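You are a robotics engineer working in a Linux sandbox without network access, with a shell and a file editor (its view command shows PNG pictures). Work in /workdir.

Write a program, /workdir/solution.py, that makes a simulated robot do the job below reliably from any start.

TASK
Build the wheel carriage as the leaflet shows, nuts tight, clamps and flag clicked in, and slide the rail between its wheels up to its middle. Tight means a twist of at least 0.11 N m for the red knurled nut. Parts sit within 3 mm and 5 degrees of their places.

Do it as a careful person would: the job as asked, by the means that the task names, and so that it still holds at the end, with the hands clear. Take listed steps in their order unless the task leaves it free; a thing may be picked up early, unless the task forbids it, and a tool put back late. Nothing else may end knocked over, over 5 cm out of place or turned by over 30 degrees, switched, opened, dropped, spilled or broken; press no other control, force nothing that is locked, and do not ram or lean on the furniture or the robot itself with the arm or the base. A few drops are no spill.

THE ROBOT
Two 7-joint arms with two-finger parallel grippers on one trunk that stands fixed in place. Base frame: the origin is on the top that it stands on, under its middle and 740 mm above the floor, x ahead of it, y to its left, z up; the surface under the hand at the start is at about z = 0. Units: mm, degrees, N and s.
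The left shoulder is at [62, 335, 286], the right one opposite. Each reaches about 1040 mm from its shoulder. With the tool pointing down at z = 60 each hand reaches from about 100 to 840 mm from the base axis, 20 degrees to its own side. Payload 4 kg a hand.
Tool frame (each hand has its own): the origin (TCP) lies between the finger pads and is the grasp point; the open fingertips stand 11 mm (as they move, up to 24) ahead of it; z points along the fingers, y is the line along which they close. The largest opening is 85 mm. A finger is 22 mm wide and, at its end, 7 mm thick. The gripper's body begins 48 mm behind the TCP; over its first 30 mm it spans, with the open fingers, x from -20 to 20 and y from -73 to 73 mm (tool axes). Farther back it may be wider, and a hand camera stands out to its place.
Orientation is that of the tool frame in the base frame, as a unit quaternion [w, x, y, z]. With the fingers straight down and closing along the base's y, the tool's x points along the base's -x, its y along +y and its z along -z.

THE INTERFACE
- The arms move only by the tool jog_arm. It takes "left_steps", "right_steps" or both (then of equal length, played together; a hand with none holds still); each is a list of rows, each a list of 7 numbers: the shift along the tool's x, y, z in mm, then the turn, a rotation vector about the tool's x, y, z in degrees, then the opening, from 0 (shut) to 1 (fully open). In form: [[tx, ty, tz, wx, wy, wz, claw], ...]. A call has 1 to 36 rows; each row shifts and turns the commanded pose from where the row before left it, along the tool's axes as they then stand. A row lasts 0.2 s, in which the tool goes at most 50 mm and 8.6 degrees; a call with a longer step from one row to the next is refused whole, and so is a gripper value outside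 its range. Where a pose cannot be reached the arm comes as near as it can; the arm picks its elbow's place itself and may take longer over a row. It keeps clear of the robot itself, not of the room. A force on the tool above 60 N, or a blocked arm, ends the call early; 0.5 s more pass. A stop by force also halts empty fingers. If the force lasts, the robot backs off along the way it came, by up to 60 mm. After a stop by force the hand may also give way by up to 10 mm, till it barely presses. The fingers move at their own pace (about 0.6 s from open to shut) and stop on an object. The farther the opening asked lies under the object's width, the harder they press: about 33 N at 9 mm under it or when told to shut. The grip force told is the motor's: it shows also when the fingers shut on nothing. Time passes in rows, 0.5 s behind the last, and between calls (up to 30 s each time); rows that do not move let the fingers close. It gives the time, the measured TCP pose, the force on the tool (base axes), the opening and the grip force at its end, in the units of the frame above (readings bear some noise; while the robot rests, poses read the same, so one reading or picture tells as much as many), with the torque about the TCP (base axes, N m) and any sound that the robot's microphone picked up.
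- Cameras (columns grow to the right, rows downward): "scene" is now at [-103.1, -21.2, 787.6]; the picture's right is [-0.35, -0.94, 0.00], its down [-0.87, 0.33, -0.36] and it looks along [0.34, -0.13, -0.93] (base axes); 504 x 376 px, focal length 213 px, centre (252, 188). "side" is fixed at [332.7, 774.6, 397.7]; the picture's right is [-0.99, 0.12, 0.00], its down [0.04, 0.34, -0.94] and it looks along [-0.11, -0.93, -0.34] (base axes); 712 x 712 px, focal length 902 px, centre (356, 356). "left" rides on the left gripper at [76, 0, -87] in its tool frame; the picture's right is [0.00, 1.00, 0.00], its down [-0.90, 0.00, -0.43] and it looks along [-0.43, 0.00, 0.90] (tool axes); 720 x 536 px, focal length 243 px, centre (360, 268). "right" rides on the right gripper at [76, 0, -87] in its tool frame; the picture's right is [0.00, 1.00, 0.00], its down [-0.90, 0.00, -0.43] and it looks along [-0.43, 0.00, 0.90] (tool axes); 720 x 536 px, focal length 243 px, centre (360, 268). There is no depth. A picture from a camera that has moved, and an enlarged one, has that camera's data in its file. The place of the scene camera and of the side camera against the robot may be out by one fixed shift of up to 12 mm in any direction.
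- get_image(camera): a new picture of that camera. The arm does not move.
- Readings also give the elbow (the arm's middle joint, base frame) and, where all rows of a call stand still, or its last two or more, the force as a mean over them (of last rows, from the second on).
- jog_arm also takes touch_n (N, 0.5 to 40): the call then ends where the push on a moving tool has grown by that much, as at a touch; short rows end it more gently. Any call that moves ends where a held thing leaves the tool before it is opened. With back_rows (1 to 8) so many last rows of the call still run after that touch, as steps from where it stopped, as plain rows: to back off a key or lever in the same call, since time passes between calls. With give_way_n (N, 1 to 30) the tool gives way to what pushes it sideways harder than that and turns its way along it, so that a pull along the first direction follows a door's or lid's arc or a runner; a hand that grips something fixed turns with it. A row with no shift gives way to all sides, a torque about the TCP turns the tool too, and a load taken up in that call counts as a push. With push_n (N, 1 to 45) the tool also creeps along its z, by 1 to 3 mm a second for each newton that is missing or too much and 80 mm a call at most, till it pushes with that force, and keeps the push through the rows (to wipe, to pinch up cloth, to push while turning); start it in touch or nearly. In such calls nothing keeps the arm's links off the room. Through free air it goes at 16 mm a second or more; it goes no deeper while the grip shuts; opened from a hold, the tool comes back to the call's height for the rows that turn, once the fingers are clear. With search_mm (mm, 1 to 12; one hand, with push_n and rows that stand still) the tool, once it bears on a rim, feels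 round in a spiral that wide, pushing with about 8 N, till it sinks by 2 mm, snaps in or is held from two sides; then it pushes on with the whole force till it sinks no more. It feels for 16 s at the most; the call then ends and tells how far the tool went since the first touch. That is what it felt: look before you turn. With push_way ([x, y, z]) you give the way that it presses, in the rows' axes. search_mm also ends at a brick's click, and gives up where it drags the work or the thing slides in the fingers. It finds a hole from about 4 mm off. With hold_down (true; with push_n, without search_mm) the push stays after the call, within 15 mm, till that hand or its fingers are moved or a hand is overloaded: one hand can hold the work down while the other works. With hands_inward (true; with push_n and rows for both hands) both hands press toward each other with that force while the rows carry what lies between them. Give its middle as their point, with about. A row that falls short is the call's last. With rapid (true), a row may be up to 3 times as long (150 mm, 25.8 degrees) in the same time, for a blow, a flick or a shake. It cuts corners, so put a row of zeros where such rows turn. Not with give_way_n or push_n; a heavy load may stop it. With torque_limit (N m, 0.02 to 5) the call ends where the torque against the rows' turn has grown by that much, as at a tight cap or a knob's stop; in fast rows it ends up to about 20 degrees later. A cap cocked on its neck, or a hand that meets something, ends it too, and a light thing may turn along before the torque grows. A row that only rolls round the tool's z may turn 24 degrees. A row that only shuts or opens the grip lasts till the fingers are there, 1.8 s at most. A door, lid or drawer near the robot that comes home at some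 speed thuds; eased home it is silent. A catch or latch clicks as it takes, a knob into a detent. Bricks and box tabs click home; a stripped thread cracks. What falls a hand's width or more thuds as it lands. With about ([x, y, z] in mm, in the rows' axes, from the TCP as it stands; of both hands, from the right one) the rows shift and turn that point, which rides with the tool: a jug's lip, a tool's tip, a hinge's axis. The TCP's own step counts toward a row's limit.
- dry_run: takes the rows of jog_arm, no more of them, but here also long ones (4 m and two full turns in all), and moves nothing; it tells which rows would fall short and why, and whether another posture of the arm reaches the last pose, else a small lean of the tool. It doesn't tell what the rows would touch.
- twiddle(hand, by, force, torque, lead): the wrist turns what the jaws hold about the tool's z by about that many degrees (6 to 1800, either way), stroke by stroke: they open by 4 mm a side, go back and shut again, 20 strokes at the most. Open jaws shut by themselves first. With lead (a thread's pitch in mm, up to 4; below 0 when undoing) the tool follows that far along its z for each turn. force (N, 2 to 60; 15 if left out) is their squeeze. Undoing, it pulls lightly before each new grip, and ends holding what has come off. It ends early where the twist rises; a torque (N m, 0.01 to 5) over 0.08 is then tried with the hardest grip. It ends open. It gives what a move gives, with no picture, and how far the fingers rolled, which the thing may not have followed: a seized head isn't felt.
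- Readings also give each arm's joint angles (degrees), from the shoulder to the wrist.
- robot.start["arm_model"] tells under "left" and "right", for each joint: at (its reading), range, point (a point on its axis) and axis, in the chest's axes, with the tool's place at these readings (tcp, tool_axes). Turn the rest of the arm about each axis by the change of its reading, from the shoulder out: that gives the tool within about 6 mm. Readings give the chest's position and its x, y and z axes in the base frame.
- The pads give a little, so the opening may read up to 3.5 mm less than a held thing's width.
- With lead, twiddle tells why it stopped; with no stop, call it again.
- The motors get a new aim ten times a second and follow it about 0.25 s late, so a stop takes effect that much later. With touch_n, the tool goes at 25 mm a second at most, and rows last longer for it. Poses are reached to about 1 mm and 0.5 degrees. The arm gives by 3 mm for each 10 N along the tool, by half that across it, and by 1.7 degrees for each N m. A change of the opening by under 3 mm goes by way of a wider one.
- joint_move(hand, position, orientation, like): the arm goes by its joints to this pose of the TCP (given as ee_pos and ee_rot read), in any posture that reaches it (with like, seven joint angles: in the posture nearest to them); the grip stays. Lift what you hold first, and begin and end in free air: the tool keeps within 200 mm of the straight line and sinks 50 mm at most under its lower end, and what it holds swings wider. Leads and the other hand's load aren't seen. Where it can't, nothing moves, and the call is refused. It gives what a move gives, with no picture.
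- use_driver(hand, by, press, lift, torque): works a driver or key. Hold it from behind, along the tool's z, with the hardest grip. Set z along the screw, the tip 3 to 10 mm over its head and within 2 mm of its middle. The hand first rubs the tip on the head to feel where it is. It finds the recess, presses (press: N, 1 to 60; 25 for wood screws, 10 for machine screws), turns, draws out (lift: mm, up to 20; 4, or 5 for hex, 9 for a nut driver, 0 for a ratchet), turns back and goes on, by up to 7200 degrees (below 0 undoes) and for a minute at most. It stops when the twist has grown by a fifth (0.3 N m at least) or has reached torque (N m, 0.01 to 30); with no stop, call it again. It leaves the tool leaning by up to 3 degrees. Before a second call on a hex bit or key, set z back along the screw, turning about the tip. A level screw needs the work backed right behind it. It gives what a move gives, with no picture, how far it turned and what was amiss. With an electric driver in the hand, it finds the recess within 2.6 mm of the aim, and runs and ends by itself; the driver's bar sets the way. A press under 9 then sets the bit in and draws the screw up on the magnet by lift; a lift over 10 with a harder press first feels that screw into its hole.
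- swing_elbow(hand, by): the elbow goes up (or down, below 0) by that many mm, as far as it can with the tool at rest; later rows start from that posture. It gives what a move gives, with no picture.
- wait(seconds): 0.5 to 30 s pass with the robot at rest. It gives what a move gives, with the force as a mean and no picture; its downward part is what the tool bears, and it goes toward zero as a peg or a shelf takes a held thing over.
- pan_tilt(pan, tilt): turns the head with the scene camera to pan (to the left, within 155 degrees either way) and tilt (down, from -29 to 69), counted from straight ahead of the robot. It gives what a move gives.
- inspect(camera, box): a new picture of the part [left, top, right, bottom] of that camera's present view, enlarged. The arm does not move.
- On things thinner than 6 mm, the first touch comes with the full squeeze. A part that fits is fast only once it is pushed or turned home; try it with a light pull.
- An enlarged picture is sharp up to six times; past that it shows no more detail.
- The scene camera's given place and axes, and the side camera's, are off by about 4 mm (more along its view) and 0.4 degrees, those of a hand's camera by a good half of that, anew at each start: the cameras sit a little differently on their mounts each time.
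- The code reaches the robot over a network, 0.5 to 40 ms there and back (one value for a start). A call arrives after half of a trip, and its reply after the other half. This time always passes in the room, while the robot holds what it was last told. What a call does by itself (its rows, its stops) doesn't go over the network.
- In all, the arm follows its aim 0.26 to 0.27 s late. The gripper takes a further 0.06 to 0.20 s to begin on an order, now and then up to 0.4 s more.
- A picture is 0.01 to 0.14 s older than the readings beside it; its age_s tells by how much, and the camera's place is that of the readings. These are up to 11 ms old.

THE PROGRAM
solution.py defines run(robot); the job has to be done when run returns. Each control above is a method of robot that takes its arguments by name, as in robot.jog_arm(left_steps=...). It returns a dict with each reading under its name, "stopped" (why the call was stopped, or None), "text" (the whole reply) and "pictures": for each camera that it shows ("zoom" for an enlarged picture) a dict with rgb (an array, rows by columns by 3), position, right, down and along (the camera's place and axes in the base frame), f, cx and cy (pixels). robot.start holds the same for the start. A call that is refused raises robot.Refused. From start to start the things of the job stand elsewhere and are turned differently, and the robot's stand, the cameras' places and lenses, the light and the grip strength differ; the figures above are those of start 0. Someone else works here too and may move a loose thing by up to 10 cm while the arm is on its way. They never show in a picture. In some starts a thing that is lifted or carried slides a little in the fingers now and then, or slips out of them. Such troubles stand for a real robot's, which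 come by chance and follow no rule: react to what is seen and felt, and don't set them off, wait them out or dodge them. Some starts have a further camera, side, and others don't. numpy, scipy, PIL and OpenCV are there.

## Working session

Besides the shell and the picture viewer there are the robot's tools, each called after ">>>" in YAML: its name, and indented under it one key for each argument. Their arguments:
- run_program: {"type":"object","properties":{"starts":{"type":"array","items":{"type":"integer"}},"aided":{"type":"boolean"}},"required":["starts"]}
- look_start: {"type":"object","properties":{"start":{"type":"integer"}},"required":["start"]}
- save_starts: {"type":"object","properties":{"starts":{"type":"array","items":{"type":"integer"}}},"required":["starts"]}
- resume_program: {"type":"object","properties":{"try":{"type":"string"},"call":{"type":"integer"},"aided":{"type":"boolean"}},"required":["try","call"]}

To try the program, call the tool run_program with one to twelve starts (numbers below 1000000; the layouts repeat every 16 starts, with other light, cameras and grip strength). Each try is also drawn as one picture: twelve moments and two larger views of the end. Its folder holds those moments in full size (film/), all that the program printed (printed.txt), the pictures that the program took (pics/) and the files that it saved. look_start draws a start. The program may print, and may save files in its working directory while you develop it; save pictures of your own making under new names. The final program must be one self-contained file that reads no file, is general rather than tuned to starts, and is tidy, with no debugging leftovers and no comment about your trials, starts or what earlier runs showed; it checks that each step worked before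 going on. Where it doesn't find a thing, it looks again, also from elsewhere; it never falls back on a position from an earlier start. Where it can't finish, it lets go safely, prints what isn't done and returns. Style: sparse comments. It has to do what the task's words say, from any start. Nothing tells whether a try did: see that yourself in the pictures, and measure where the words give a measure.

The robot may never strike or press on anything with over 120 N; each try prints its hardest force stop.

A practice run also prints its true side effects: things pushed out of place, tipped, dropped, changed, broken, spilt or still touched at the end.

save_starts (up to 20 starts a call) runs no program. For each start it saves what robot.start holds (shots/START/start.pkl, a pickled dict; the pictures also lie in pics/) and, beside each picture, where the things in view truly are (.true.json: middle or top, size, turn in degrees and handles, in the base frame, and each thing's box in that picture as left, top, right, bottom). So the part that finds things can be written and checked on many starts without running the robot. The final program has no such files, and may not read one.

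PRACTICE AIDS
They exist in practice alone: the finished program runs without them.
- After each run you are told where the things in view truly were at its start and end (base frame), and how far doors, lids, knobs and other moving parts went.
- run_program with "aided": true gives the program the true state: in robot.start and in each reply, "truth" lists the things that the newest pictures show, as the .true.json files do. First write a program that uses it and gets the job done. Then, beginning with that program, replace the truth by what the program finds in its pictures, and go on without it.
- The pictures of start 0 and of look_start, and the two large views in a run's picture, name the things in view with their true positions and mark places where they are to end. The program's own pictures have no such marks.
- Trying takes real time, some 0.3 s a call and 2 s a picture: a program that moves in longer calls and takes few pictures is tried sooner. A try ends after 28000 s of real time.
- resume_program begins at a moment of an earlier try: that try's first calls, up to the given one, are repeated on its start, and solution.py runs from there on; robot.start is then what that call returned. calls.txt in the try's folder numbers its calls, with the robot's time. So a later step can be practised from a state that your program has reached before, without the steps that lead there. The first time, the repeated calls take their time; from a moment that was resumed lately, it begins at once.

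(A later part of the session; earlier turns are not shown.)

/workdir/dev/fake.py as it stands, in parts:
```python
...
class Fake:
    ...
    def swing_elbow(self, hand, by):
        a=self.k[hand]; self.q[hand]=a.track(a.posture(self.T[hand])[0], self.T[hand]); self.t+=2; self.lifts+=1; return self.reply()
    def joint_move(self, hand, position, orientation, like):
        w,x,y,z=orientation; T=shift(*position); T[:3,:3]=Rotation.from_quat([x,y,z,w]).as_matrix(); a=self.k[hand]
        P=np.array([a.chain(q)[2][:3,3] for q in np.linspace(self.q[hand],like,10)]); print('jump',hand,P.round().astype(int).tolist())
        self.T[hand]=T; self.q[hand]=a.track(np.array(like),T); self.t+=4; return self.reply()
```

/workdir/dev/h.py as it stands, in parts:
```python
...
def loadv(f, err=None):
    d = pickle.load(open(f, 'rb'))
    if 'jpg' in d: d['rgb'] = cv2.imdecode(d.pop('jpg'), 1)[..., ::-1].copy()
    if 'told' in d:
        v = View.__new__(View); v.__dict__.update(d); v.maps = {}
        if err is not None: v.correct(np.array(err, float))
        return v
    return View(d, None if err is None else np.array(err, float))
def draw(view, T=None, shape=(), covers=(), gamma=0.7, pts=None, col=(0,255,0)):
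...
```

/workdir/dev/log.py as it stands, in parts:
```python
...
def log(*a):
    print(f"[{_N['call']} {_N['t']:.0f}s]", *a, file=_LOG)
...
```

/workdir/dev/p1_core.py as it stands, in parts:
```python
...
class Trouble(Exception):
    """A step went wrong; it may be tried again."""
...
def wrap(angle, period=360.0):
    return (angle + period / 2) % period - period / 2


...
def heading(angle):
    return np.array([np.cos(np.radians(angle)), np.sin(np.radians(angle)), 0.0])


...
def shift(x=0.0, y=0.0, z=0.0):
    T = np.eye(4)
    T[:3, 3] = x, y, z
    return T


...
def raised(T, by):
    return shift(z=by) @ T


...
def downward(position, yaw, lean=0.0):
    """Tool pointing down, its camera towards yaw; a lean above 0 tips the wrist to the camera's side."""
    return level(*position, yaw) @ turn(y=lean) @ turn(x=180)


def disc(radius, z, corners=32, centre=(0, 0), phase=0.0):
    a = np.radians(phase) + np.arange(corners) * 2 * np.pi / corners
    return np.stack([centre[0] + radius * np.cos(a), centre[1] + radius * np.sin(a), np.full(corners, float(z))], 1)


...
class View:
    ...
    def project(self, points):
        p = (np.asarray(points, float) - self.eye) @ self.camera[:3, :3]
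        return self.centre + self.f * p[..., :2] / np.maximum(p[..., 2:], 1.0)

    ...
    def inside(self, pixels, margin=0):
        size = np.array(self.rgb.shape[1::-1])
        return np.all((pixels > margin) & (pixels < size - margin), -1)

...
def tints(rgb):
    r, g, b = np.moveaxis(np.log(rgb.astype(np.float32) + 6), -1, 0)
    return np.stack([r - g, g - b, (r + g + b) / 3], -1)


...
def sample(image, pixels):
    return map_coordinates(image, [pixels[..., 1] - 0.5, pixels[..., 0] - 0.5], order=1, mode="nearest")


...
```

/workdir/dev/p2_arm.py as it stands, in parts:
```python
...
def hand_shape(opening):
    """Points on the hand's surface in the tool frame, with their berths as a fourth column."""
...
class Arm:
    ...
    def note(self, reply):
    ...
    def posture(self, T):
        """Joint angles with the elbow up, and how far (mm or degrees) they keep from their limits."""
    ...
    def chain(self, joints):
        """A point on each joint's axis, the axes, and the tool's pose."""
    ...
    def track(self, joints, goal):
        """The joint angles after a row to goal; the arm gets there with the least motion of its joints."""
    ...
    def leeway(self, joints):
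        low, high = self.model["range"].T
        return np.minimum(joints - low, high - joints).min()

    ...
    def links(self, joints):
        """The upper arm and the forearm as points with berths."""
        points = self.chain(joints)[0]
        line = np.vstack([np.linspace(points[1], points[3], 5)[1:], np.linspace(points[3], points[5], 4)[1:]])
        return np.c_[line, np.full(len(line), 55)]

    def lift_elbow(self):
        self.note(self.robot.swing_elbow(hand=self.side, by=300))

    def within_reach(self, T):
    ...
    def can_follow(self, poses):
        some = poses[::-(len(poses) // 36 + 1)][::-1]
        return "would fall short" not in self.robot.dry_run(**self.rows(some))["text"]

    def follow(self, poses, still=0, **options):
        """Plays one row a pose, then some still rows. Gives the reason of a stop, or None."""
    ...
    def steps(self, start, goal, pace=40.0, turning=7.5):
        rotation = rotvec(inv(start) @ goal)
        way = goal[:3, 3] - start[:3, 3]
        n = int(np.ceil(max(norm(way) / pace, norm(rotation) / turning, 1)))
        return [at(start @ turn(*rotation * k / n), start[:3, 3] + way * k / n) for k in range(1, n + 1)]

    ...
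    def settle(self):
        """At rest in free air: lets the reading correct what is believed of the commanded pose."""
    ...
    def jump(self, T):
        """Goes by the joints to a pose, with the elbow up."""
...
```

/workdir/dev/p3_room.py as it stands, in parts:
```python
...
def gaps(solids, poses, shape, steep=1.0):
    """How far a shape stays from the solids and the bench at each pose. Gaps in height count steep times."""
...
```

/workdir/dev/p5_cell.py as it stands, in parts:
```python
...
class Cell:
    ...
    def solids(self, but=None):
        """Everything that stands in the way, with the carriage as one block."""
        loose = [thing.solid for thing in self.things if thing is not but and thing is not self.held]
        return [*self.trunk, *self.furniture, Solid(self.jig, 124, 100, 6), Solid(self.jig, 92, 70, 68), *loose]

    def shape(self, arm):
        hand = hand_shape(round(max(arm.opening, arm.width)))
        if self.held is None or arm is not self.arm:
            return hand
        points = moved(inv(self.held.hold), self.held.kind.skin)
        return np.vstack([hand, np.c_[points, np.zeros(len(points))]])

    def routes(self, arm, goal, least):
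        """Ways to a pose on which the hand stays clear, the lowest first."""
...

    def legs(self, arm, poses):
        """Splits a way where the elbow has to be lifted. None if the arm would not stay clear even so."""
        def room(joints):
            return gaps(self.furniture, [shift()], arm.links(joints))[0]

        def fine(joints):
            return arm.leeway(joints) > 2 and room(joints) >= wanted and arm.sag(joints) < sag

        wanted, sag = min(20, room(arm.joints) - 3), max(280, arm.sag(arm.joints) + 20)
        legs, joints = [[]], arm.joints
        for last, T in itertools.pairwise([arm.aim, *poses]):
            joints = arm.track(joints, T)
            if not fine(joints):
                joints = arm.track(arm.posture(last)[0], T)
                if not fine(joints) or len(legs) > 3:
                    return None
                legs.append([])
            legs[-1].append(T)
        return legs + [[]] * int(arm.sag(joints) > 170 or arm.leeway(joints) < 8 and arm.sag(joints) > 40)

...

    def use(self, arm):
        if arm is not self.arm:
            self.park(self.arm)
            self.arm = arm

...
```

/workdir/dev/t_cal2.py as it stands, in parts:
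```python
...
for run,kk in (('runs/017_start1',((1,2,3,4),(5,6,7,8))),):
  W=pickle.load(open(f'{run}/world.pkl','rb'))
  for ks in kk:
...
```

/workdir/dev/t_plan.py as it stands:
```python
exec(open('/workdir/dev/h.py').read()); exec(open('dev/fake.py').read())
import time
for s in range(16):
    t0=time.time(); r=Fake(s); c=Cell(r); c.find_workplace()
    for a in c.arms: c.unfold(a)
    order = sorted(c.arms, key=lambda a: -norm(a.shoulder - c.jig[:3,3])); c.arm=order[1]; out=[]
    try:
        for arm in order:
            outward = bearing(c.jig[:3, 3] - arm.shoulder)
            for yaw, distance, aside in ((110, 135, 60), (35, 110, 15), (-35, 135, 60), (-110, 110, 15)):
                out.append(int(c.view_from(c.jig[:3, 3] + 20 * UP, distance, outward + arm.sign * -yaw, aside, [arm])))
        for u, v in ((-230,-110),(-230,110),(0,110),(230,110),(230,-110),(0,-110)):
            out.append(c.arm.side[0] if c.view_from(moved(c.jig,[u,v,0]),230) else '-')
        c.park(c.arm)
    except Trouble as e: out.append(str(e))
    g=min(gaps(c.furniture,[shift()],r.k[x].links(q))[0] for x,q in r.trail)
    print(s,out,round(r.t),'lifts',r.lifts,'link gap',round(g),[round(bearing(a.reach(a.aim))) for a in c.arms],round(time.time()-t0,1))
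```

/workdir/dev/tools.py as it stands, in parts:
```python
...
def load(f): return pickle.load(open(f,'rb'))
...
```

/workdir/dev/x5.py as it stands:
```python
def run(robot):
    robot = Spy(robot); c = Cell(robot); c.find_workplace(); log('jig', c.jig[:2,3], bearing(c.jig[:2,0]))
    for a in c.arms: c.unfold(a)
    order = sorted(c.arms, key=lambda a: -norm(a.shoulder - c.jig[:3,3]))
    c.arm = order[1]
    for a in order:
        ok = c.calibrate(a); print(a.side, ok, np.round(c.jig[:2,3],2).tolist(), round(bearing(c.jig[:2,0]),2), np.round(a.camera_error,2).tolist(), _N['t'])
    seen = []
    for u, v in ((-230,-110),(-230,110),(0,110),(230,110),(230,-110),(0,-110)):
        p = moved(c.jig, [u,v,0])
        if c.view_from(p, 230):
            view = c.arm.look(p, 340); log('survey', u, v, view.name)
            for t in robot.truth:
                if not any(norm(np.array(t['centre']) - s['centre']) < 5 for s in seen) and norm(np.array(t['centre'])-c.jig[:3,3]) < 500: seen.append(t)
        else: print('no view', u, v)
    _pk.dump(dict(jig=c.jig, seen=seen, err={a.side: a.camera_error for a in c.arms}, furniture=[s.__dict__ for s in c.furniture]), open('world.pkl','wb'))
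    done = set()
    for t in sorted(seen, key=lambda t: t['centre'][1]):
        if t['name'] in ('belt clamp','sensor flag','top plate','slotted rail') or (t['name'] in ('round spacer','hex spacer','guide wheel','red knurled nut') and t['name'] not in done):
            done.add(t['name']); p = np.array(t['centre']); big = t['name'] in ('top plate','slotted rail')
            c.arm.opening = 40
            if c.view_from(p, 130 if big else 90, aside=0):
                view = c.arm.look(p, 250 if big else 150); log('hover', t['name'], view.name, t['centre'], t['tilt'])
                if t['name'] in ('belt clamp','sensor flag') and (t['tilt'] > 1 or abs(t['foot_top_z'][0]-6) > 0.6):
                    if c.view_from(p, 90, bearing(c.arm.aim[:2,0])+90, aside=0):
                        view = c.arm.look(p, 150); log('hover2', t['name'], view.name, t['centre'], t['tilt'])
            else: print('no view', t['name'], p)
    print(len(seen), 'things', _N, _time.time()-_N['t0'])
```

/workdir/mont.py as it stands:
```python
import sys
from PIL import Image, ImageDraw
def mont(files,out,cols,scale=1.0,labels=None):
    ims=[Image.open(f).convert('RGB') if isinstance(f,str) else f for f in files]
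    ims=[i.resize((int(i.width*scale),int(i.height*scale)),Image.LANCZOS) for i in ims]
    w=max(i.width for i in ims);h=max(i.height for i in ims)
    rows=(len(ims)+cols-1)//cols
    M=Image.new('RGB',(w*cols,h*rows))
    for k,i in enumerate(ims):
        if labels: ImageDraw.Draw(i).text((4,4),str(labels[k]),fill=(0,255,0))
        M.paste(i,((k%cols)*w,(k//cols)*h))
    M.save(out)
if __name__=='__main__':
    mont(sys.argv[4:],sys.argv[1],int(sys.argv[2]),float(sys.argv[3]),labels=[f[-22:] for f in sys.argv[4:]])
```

```bash
cd /workdir
python3 - <<'EOF'
s=open('dev/p5_cell.py').read()
a=s.index('    def legs(self'); b=s.index('    def use(self')
s=s[:a]+'''    def elbow_room(self, arm, joints):
        return gaps(self.furniture, [shift()], arm.links(joints))[0]

    def first_leg(self, arm, poses):
        """The part of a way that can be gone before the elbow has to be lifted. None if lifting would not do."""
        def fine(joints):
            return arm.leeway(joints) > 2 and self.elbow_room(arm, joints) >= room and arm.sag(joints) < sag

        room, sag = min(25, self.elbow_room(arm, arm.joints) - 3), max(290, arm.sag(arm.joints) + 20)
        joints, lifts = arm.joints, []
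        for k, (last, T) in enumerate(itertools.pairwise([arm.aim, *poses])):
            joints = arm.track(joints, T)
            if not fine(joints):
                joints = arm.track(arm.posture(last)[0], T)
                lifts.append(k)
                if not fine(joints) or len(lifts) > 2:
                    return None
        return poses[:max(lifts[0] - 3, 0)] if lifts else poses

    def right_elbow(self, arm, swing=True):
        """Brings the elbow up: by a move of the joints where there is room for it, else by a swing."""
        line = np.linspace(arm.joints, arm.posture(arm.aim)[0], 12)
        roomy = (gaps(self.solids(), [arm.chain(joints)[2] for joints in line], self.shape(arm)).min() > 25
                 and min(self.elbow_room(arm, joints) for joints in line[1:]) > 15)
        if not (roomy and arm.aim[2, 3] > 180 and arm.jump(arm.aim)) and swing:
            arm.swing_elbow()

    def go(self, goal, then=(), arm=None):
        """Takes an arm to a pose from which it can go on through the poses then. False if there is no way."""
        arm, heights = arm or self.arm, [0, 150, 260]
        for _ in range(6):
            ways = (poses[:-1] + arm.steps([arm.aim, *poses][-2], goal, 12, 4) for poses in self.routes(arm, goal, heights[0]))
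            way, leg = next(((way, leg) for way in ways if (leg := self.first_leg(arm, way)) is not None), (None, None))
            if way is None:
                return False
            if leg and not arm.can_follow(leg):
                del heights[0]
                if not heights:
                    return False
                continue
            arm.parked = False
            if leg and (stopped := arm.follow(leg, 1)):
                raise Trouble(f"the {arm.side} arm was stopped on its way: {stopped}")
            if leg is way:
                arm.settle()
                return not then or arm.can_follow(list(then))
            self.right_elbow(arm)
        return False

    def unfold(self, arm):
        """An arm that stands bent the other way round is brought into the usual posture."""
        if arm.joints[1] < 0 and abs(wrap(arm.joints[0] - arm.posture(arm.pose)[0][0])) > 90:
            arm.line(raised(arm.aim, 400 - arm.aim[2, 3]))
            self.right_elbow(arm)

    def park(self, arm):
        if arm.parked:
            return
        spots = [downward([*(arm.shoulder + 230 * heading(a))[:2], 400], a) for a in arm.sign * np.array([80, 55, 30, 0, -25, -45, -60])]
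        room = gaps(self.furniture, spots, hand_shape(85))
        if not any(self.go(spots[k], arm=arm) for k in np.argsort(-room, kind="stable") if room[k] > 15):
            raise Trouble(f"the {arm.side} arm finds no way to its rest")
        if abs(arm.joints[2]) > 12:
            self.right_elbow(arm, swing=False)
        arm.parked = True

'''+s[b:]
open('dev/p5_cell.py','w').write(s)
s=open('dev/p2_arm.py').read()
s=s.replace('''    def lift_elbow(self):
        self.note(self.robot.swing_elbow(hand=self.side, by=300))
''','''    def swing_elbow(self):
        self.note(self.robot.swing_elbow(hand=self.side, by=200))
''')
open('dev/p2_arm.py','w').write(s)
s=open('dev/fake.py').read()
s=s.replace("self.q[hand]=a.track(a.posture(self.T[hand])[0], self.T[hand]);","self.q[hand]=a.track(a.track((a.posture(self.T[hand])[0]+self.q[hand])/2, self.T[hand]),self.T[hand]);")
s=s.replace("P=np.array([a.chain(q)[2][:3,3] for q in np.linspace(self.q[hand],like,10)]); print('jump',hand,P.round().astype(int).tolist())","self.jumps=getattr(self,'jumps',0)+1")
open('dev/fake.py','w').write(s)
s=open('dev/t_plan.py').read()
s=s.replace("    for a in c.arms: c.unfold(a)\n","    for a in c.arms: c.unfold(a); c.park(a)\n").replace("'lifts',r.lifts","'lifts',r.lifts,getattr(r,'jumps',0)").replace("print(s,out,","print(s,''.join(map(str,out)),")
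open('dev/t_plan.py','w').write(s)
EOF
python3 dev/t_plan.py
```

```text
0 11111111llllll 106 lifts 1 7 link gap 40 [-80, 80] 2.5
1 11111111llllll 107 lifts 0 8 link gap 40 [-80, 80] 2.5
2 11111111llllll 102 lifts 0 6 link gap 40 [-80, 80] 2.5
3 11111111rrrrrr 87 lifts 0 4 link gap 40 [-80, -25] 2.4
4 11111111rrrrrr 78 lifts 0 4 link gap 40 [-80, -25] 2.3
5 11111111llllll 103 lifts 0 7 link gap 40 [-80, 80] 2.5
6 11111111rrrrrr 77 lifts 0 4 link gap 40 [-80, -25] 2.2
7 11111111rrrrrr 77 lifts 0 4 link gap 40 [-80, -25] 2.3
8 11111111llllll 101 lifts 1 5 link gap 40 [-80, 80] 2.6
9 11111111rrrrrr 90 lifts 0 4 link gap 36 [-80, -45] 2.7
10 11111111rrrrrr 78 lifts 0 4 link gap 40 [-80, -25] 2.1
11 11111111llllll 100 lifts 1 5 link gap 40 [-80, 80] 2.2
12 11111111rrrrrr 79 lifts 0 4 link gap 40 [-80, -25] 2.2
13 11111111rrrrrr 97 lifts 0 4 link gap 40 [-80, 80] 2.5
14 11111111rrrrrr 107 lifts 1 5 link gap 40 [-80, 80] 2.9
15 11111111llllll 86 lifts 1 5 link gap 40 [25, 80] 2.3
```

```bash
cd /workdir; cat > dev/t_v.py <<'EOF'
exec(open('/workdir/dev/h.py').read())
import re
def named(run, what):
    return [m for l in open(f'{run}/log.txt') if (m:=re.search(r'\] '+what+r'.* (v\d+)',l))]
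if __name__=='__main__':
    ims=[];lab=[]
    for run in ('runs/018_start14','runs/018_start10'):
        for m in named(run,'survey'): ims.append(draw(loadv(f'{run}/{m[1]}.pkl'),gamma=1)); lab.append(run[-7:]+m[1])
    mont(ims,'v/a.png',4,0.55,labels=lab)
    ims=[];lab=[]
    for run in sorted(glob.glob('runs/018_start*'))+['runs/017_start1']:
        for m in named(run,'hover2? (?:belt|sensor)'): ims.append(draw(loadv(f'{run}/{m[1]}.pkl'),gamma=1).crop((160,90,560,446))); lab.append(run[-7:]+m[1])
    mont(ims,'v/b.png',5,0.75,labels=lab); print(len(ims))
EOF
python3 dev/t_v.py
```

```text
20
```

View /workdir/v/a.png

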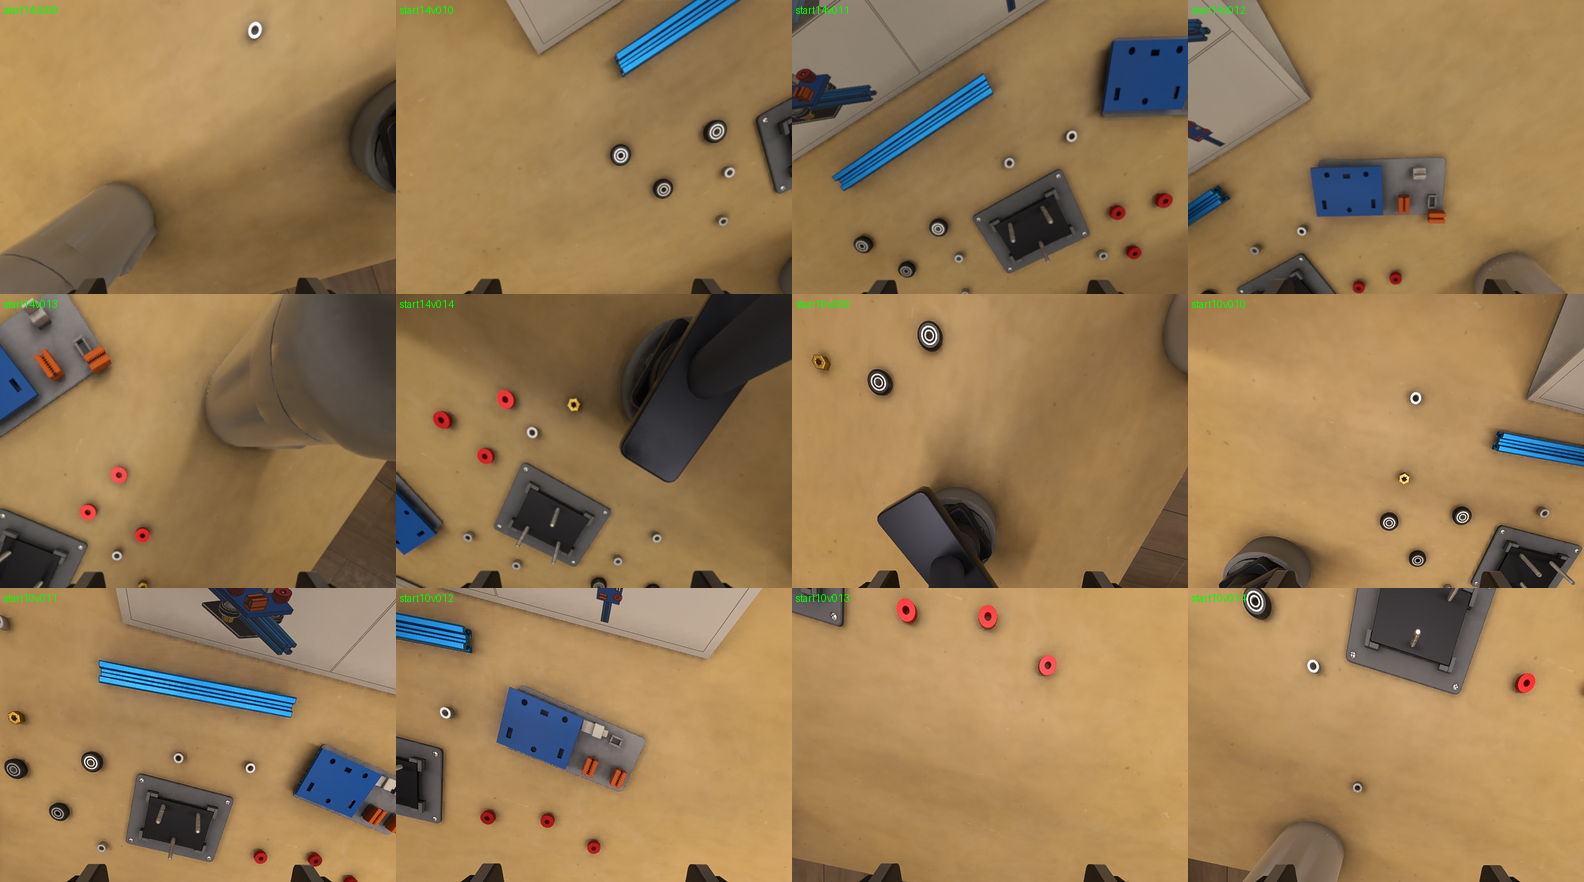

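View /workdir/v/b.png

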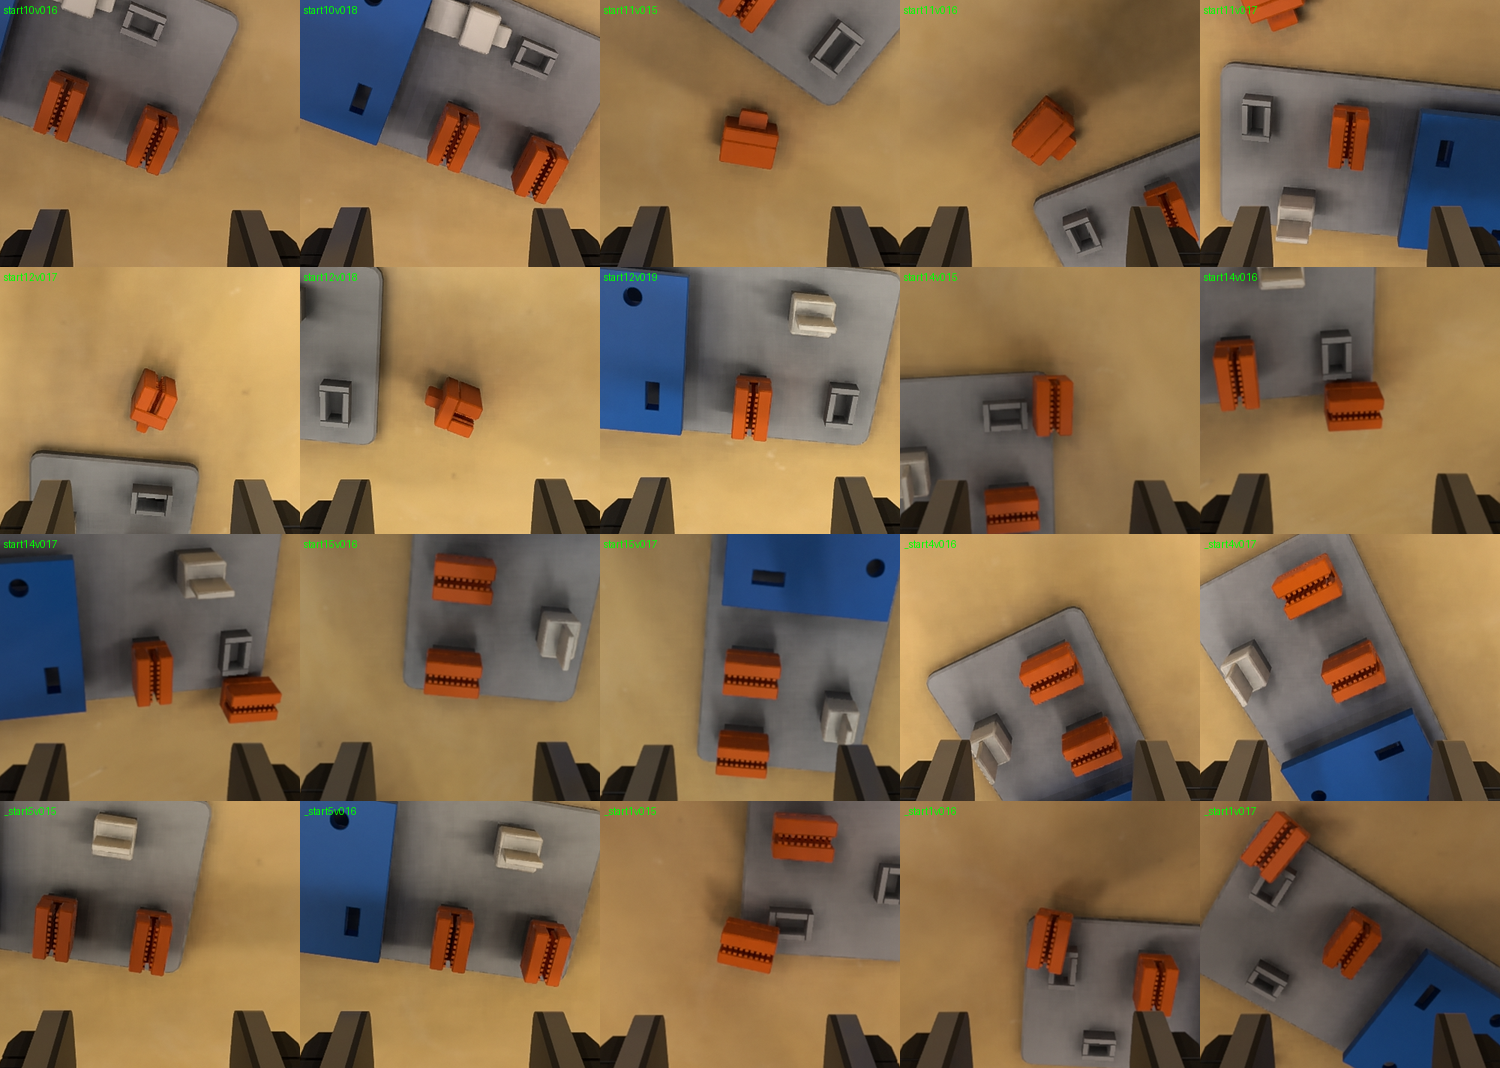

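```bash
cd /workdir; cat > dev/t_c.py <<'EOF'
exec(open('/workdir/dev/t_v.py').read().replace("__name__=='__main__'","False"))
ims=[];lab=[]
for run,n in (('018_start10','v018'),('018_start11','v017'),('018_start15','v016'),('018_start4','v017'),('018_start14','v017'),('018_start14','v014')):
    v=loadv(f'runs/{run}/{n}.pkl'); t=tints(cv2.GaussianBlur(v.rgb,(0,0),1.2)); b=np.array(v.bench); d=t-b
    print(run,n,b)
    a=np.clip((d[...,1]+0.6)/0.6,0,1); 
    ims.append(Image.fromarray(cv2.applyColorMap(np.uint8(a*255),cv2.COLORMAP_TURBO)[...,::-1]).crop((100,30,620,450)))
mont(ims,'v/a.png',3,0.7)
stats={}
for run in sorted(glob.glob('runs/018_start*'))+['runs/017_start1']:
    if not os.path.exists(run+'/world.pkl'): continue
    W=pickle.load(open(run+'/world.pkl','rb'))
    for m in named(run,'(?:survey|hover)'):
        v=loadv(f'{run}/{m[1]}.pkl'); t=tints(cv2.GaussianBlur(v.rgb,(0,0),.8))-v.bench
        for th in W['seen']:
            c=np.array(th['centre']); r={'round spacer':4.5,'hex spacer':4.7,'guide wheel':11,'red knurled nut':6,'belt clamp':4,'top plate':10,'slotted rail':5}[th['name']]
            p=v.project(disc(r,th['foot_top_z'][1]-(2 if 'wheel' in th['name'] else 0),12,c[:2]))
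            if v.inside(p,60).all(): stats.setdefault(th['name'],[]).append(np.median([sample(t[...,k],p) for k in range(3)],1))
for k,x in stats.items(): print(k,len(x),np.percentile(x,[3,50,97],axis=0).T.round(2).tolist())
EOF
python3 dev/t_c.py
```

```text
018_start10 v018 [0.23 0.43 4.87]
018_start11 v017 [0.22 0.42 4.94]
018_start15 v016 [0.19 0.42 4.72]
018_start4 v017 [0.21 0.42 5.1 ]
018_start14 v017 [0.22 0.43 4.82]
018_start14 v014 [0.22 0.43 4.82]
guide wheel 58 [[-0.07, -0.03, 0.02], [-0.26, -0.17, -0.04], [-1.43, -1.15, -0.55]]
round spacer 88 [[-0.2, -0.16, -0.08], [-0.43, -0.37, -0.28], [-0.7, 0.32, 0.61]]
hex spacer 21 [[-0.15, 0.05, 0.12], [0.06, 0.38, 0.61], [-0.7, -0.1, 0.34]]
top plate 26 [[-1.0, -0.83, -0.47], [-0.99, -0.95, -0.7], [-0.96, -0.5, -0.31]]
slotted rail 18 [[-1.62, -1.47, -1.3], [-0.91, -0.86, -0.78], [-1.2, -0.53, -0.26]]
red knurled nut 59 [[0.71, 1.36, 1.55], [-0.47, -0.44, -0.39], [-1.39, -0.57, 0.04]]
belt clamp 73 [[0.54, 0.58, 0.63], [0.3, 0.51, 0.86], [-0.84, -0.55, -0.25]]
```

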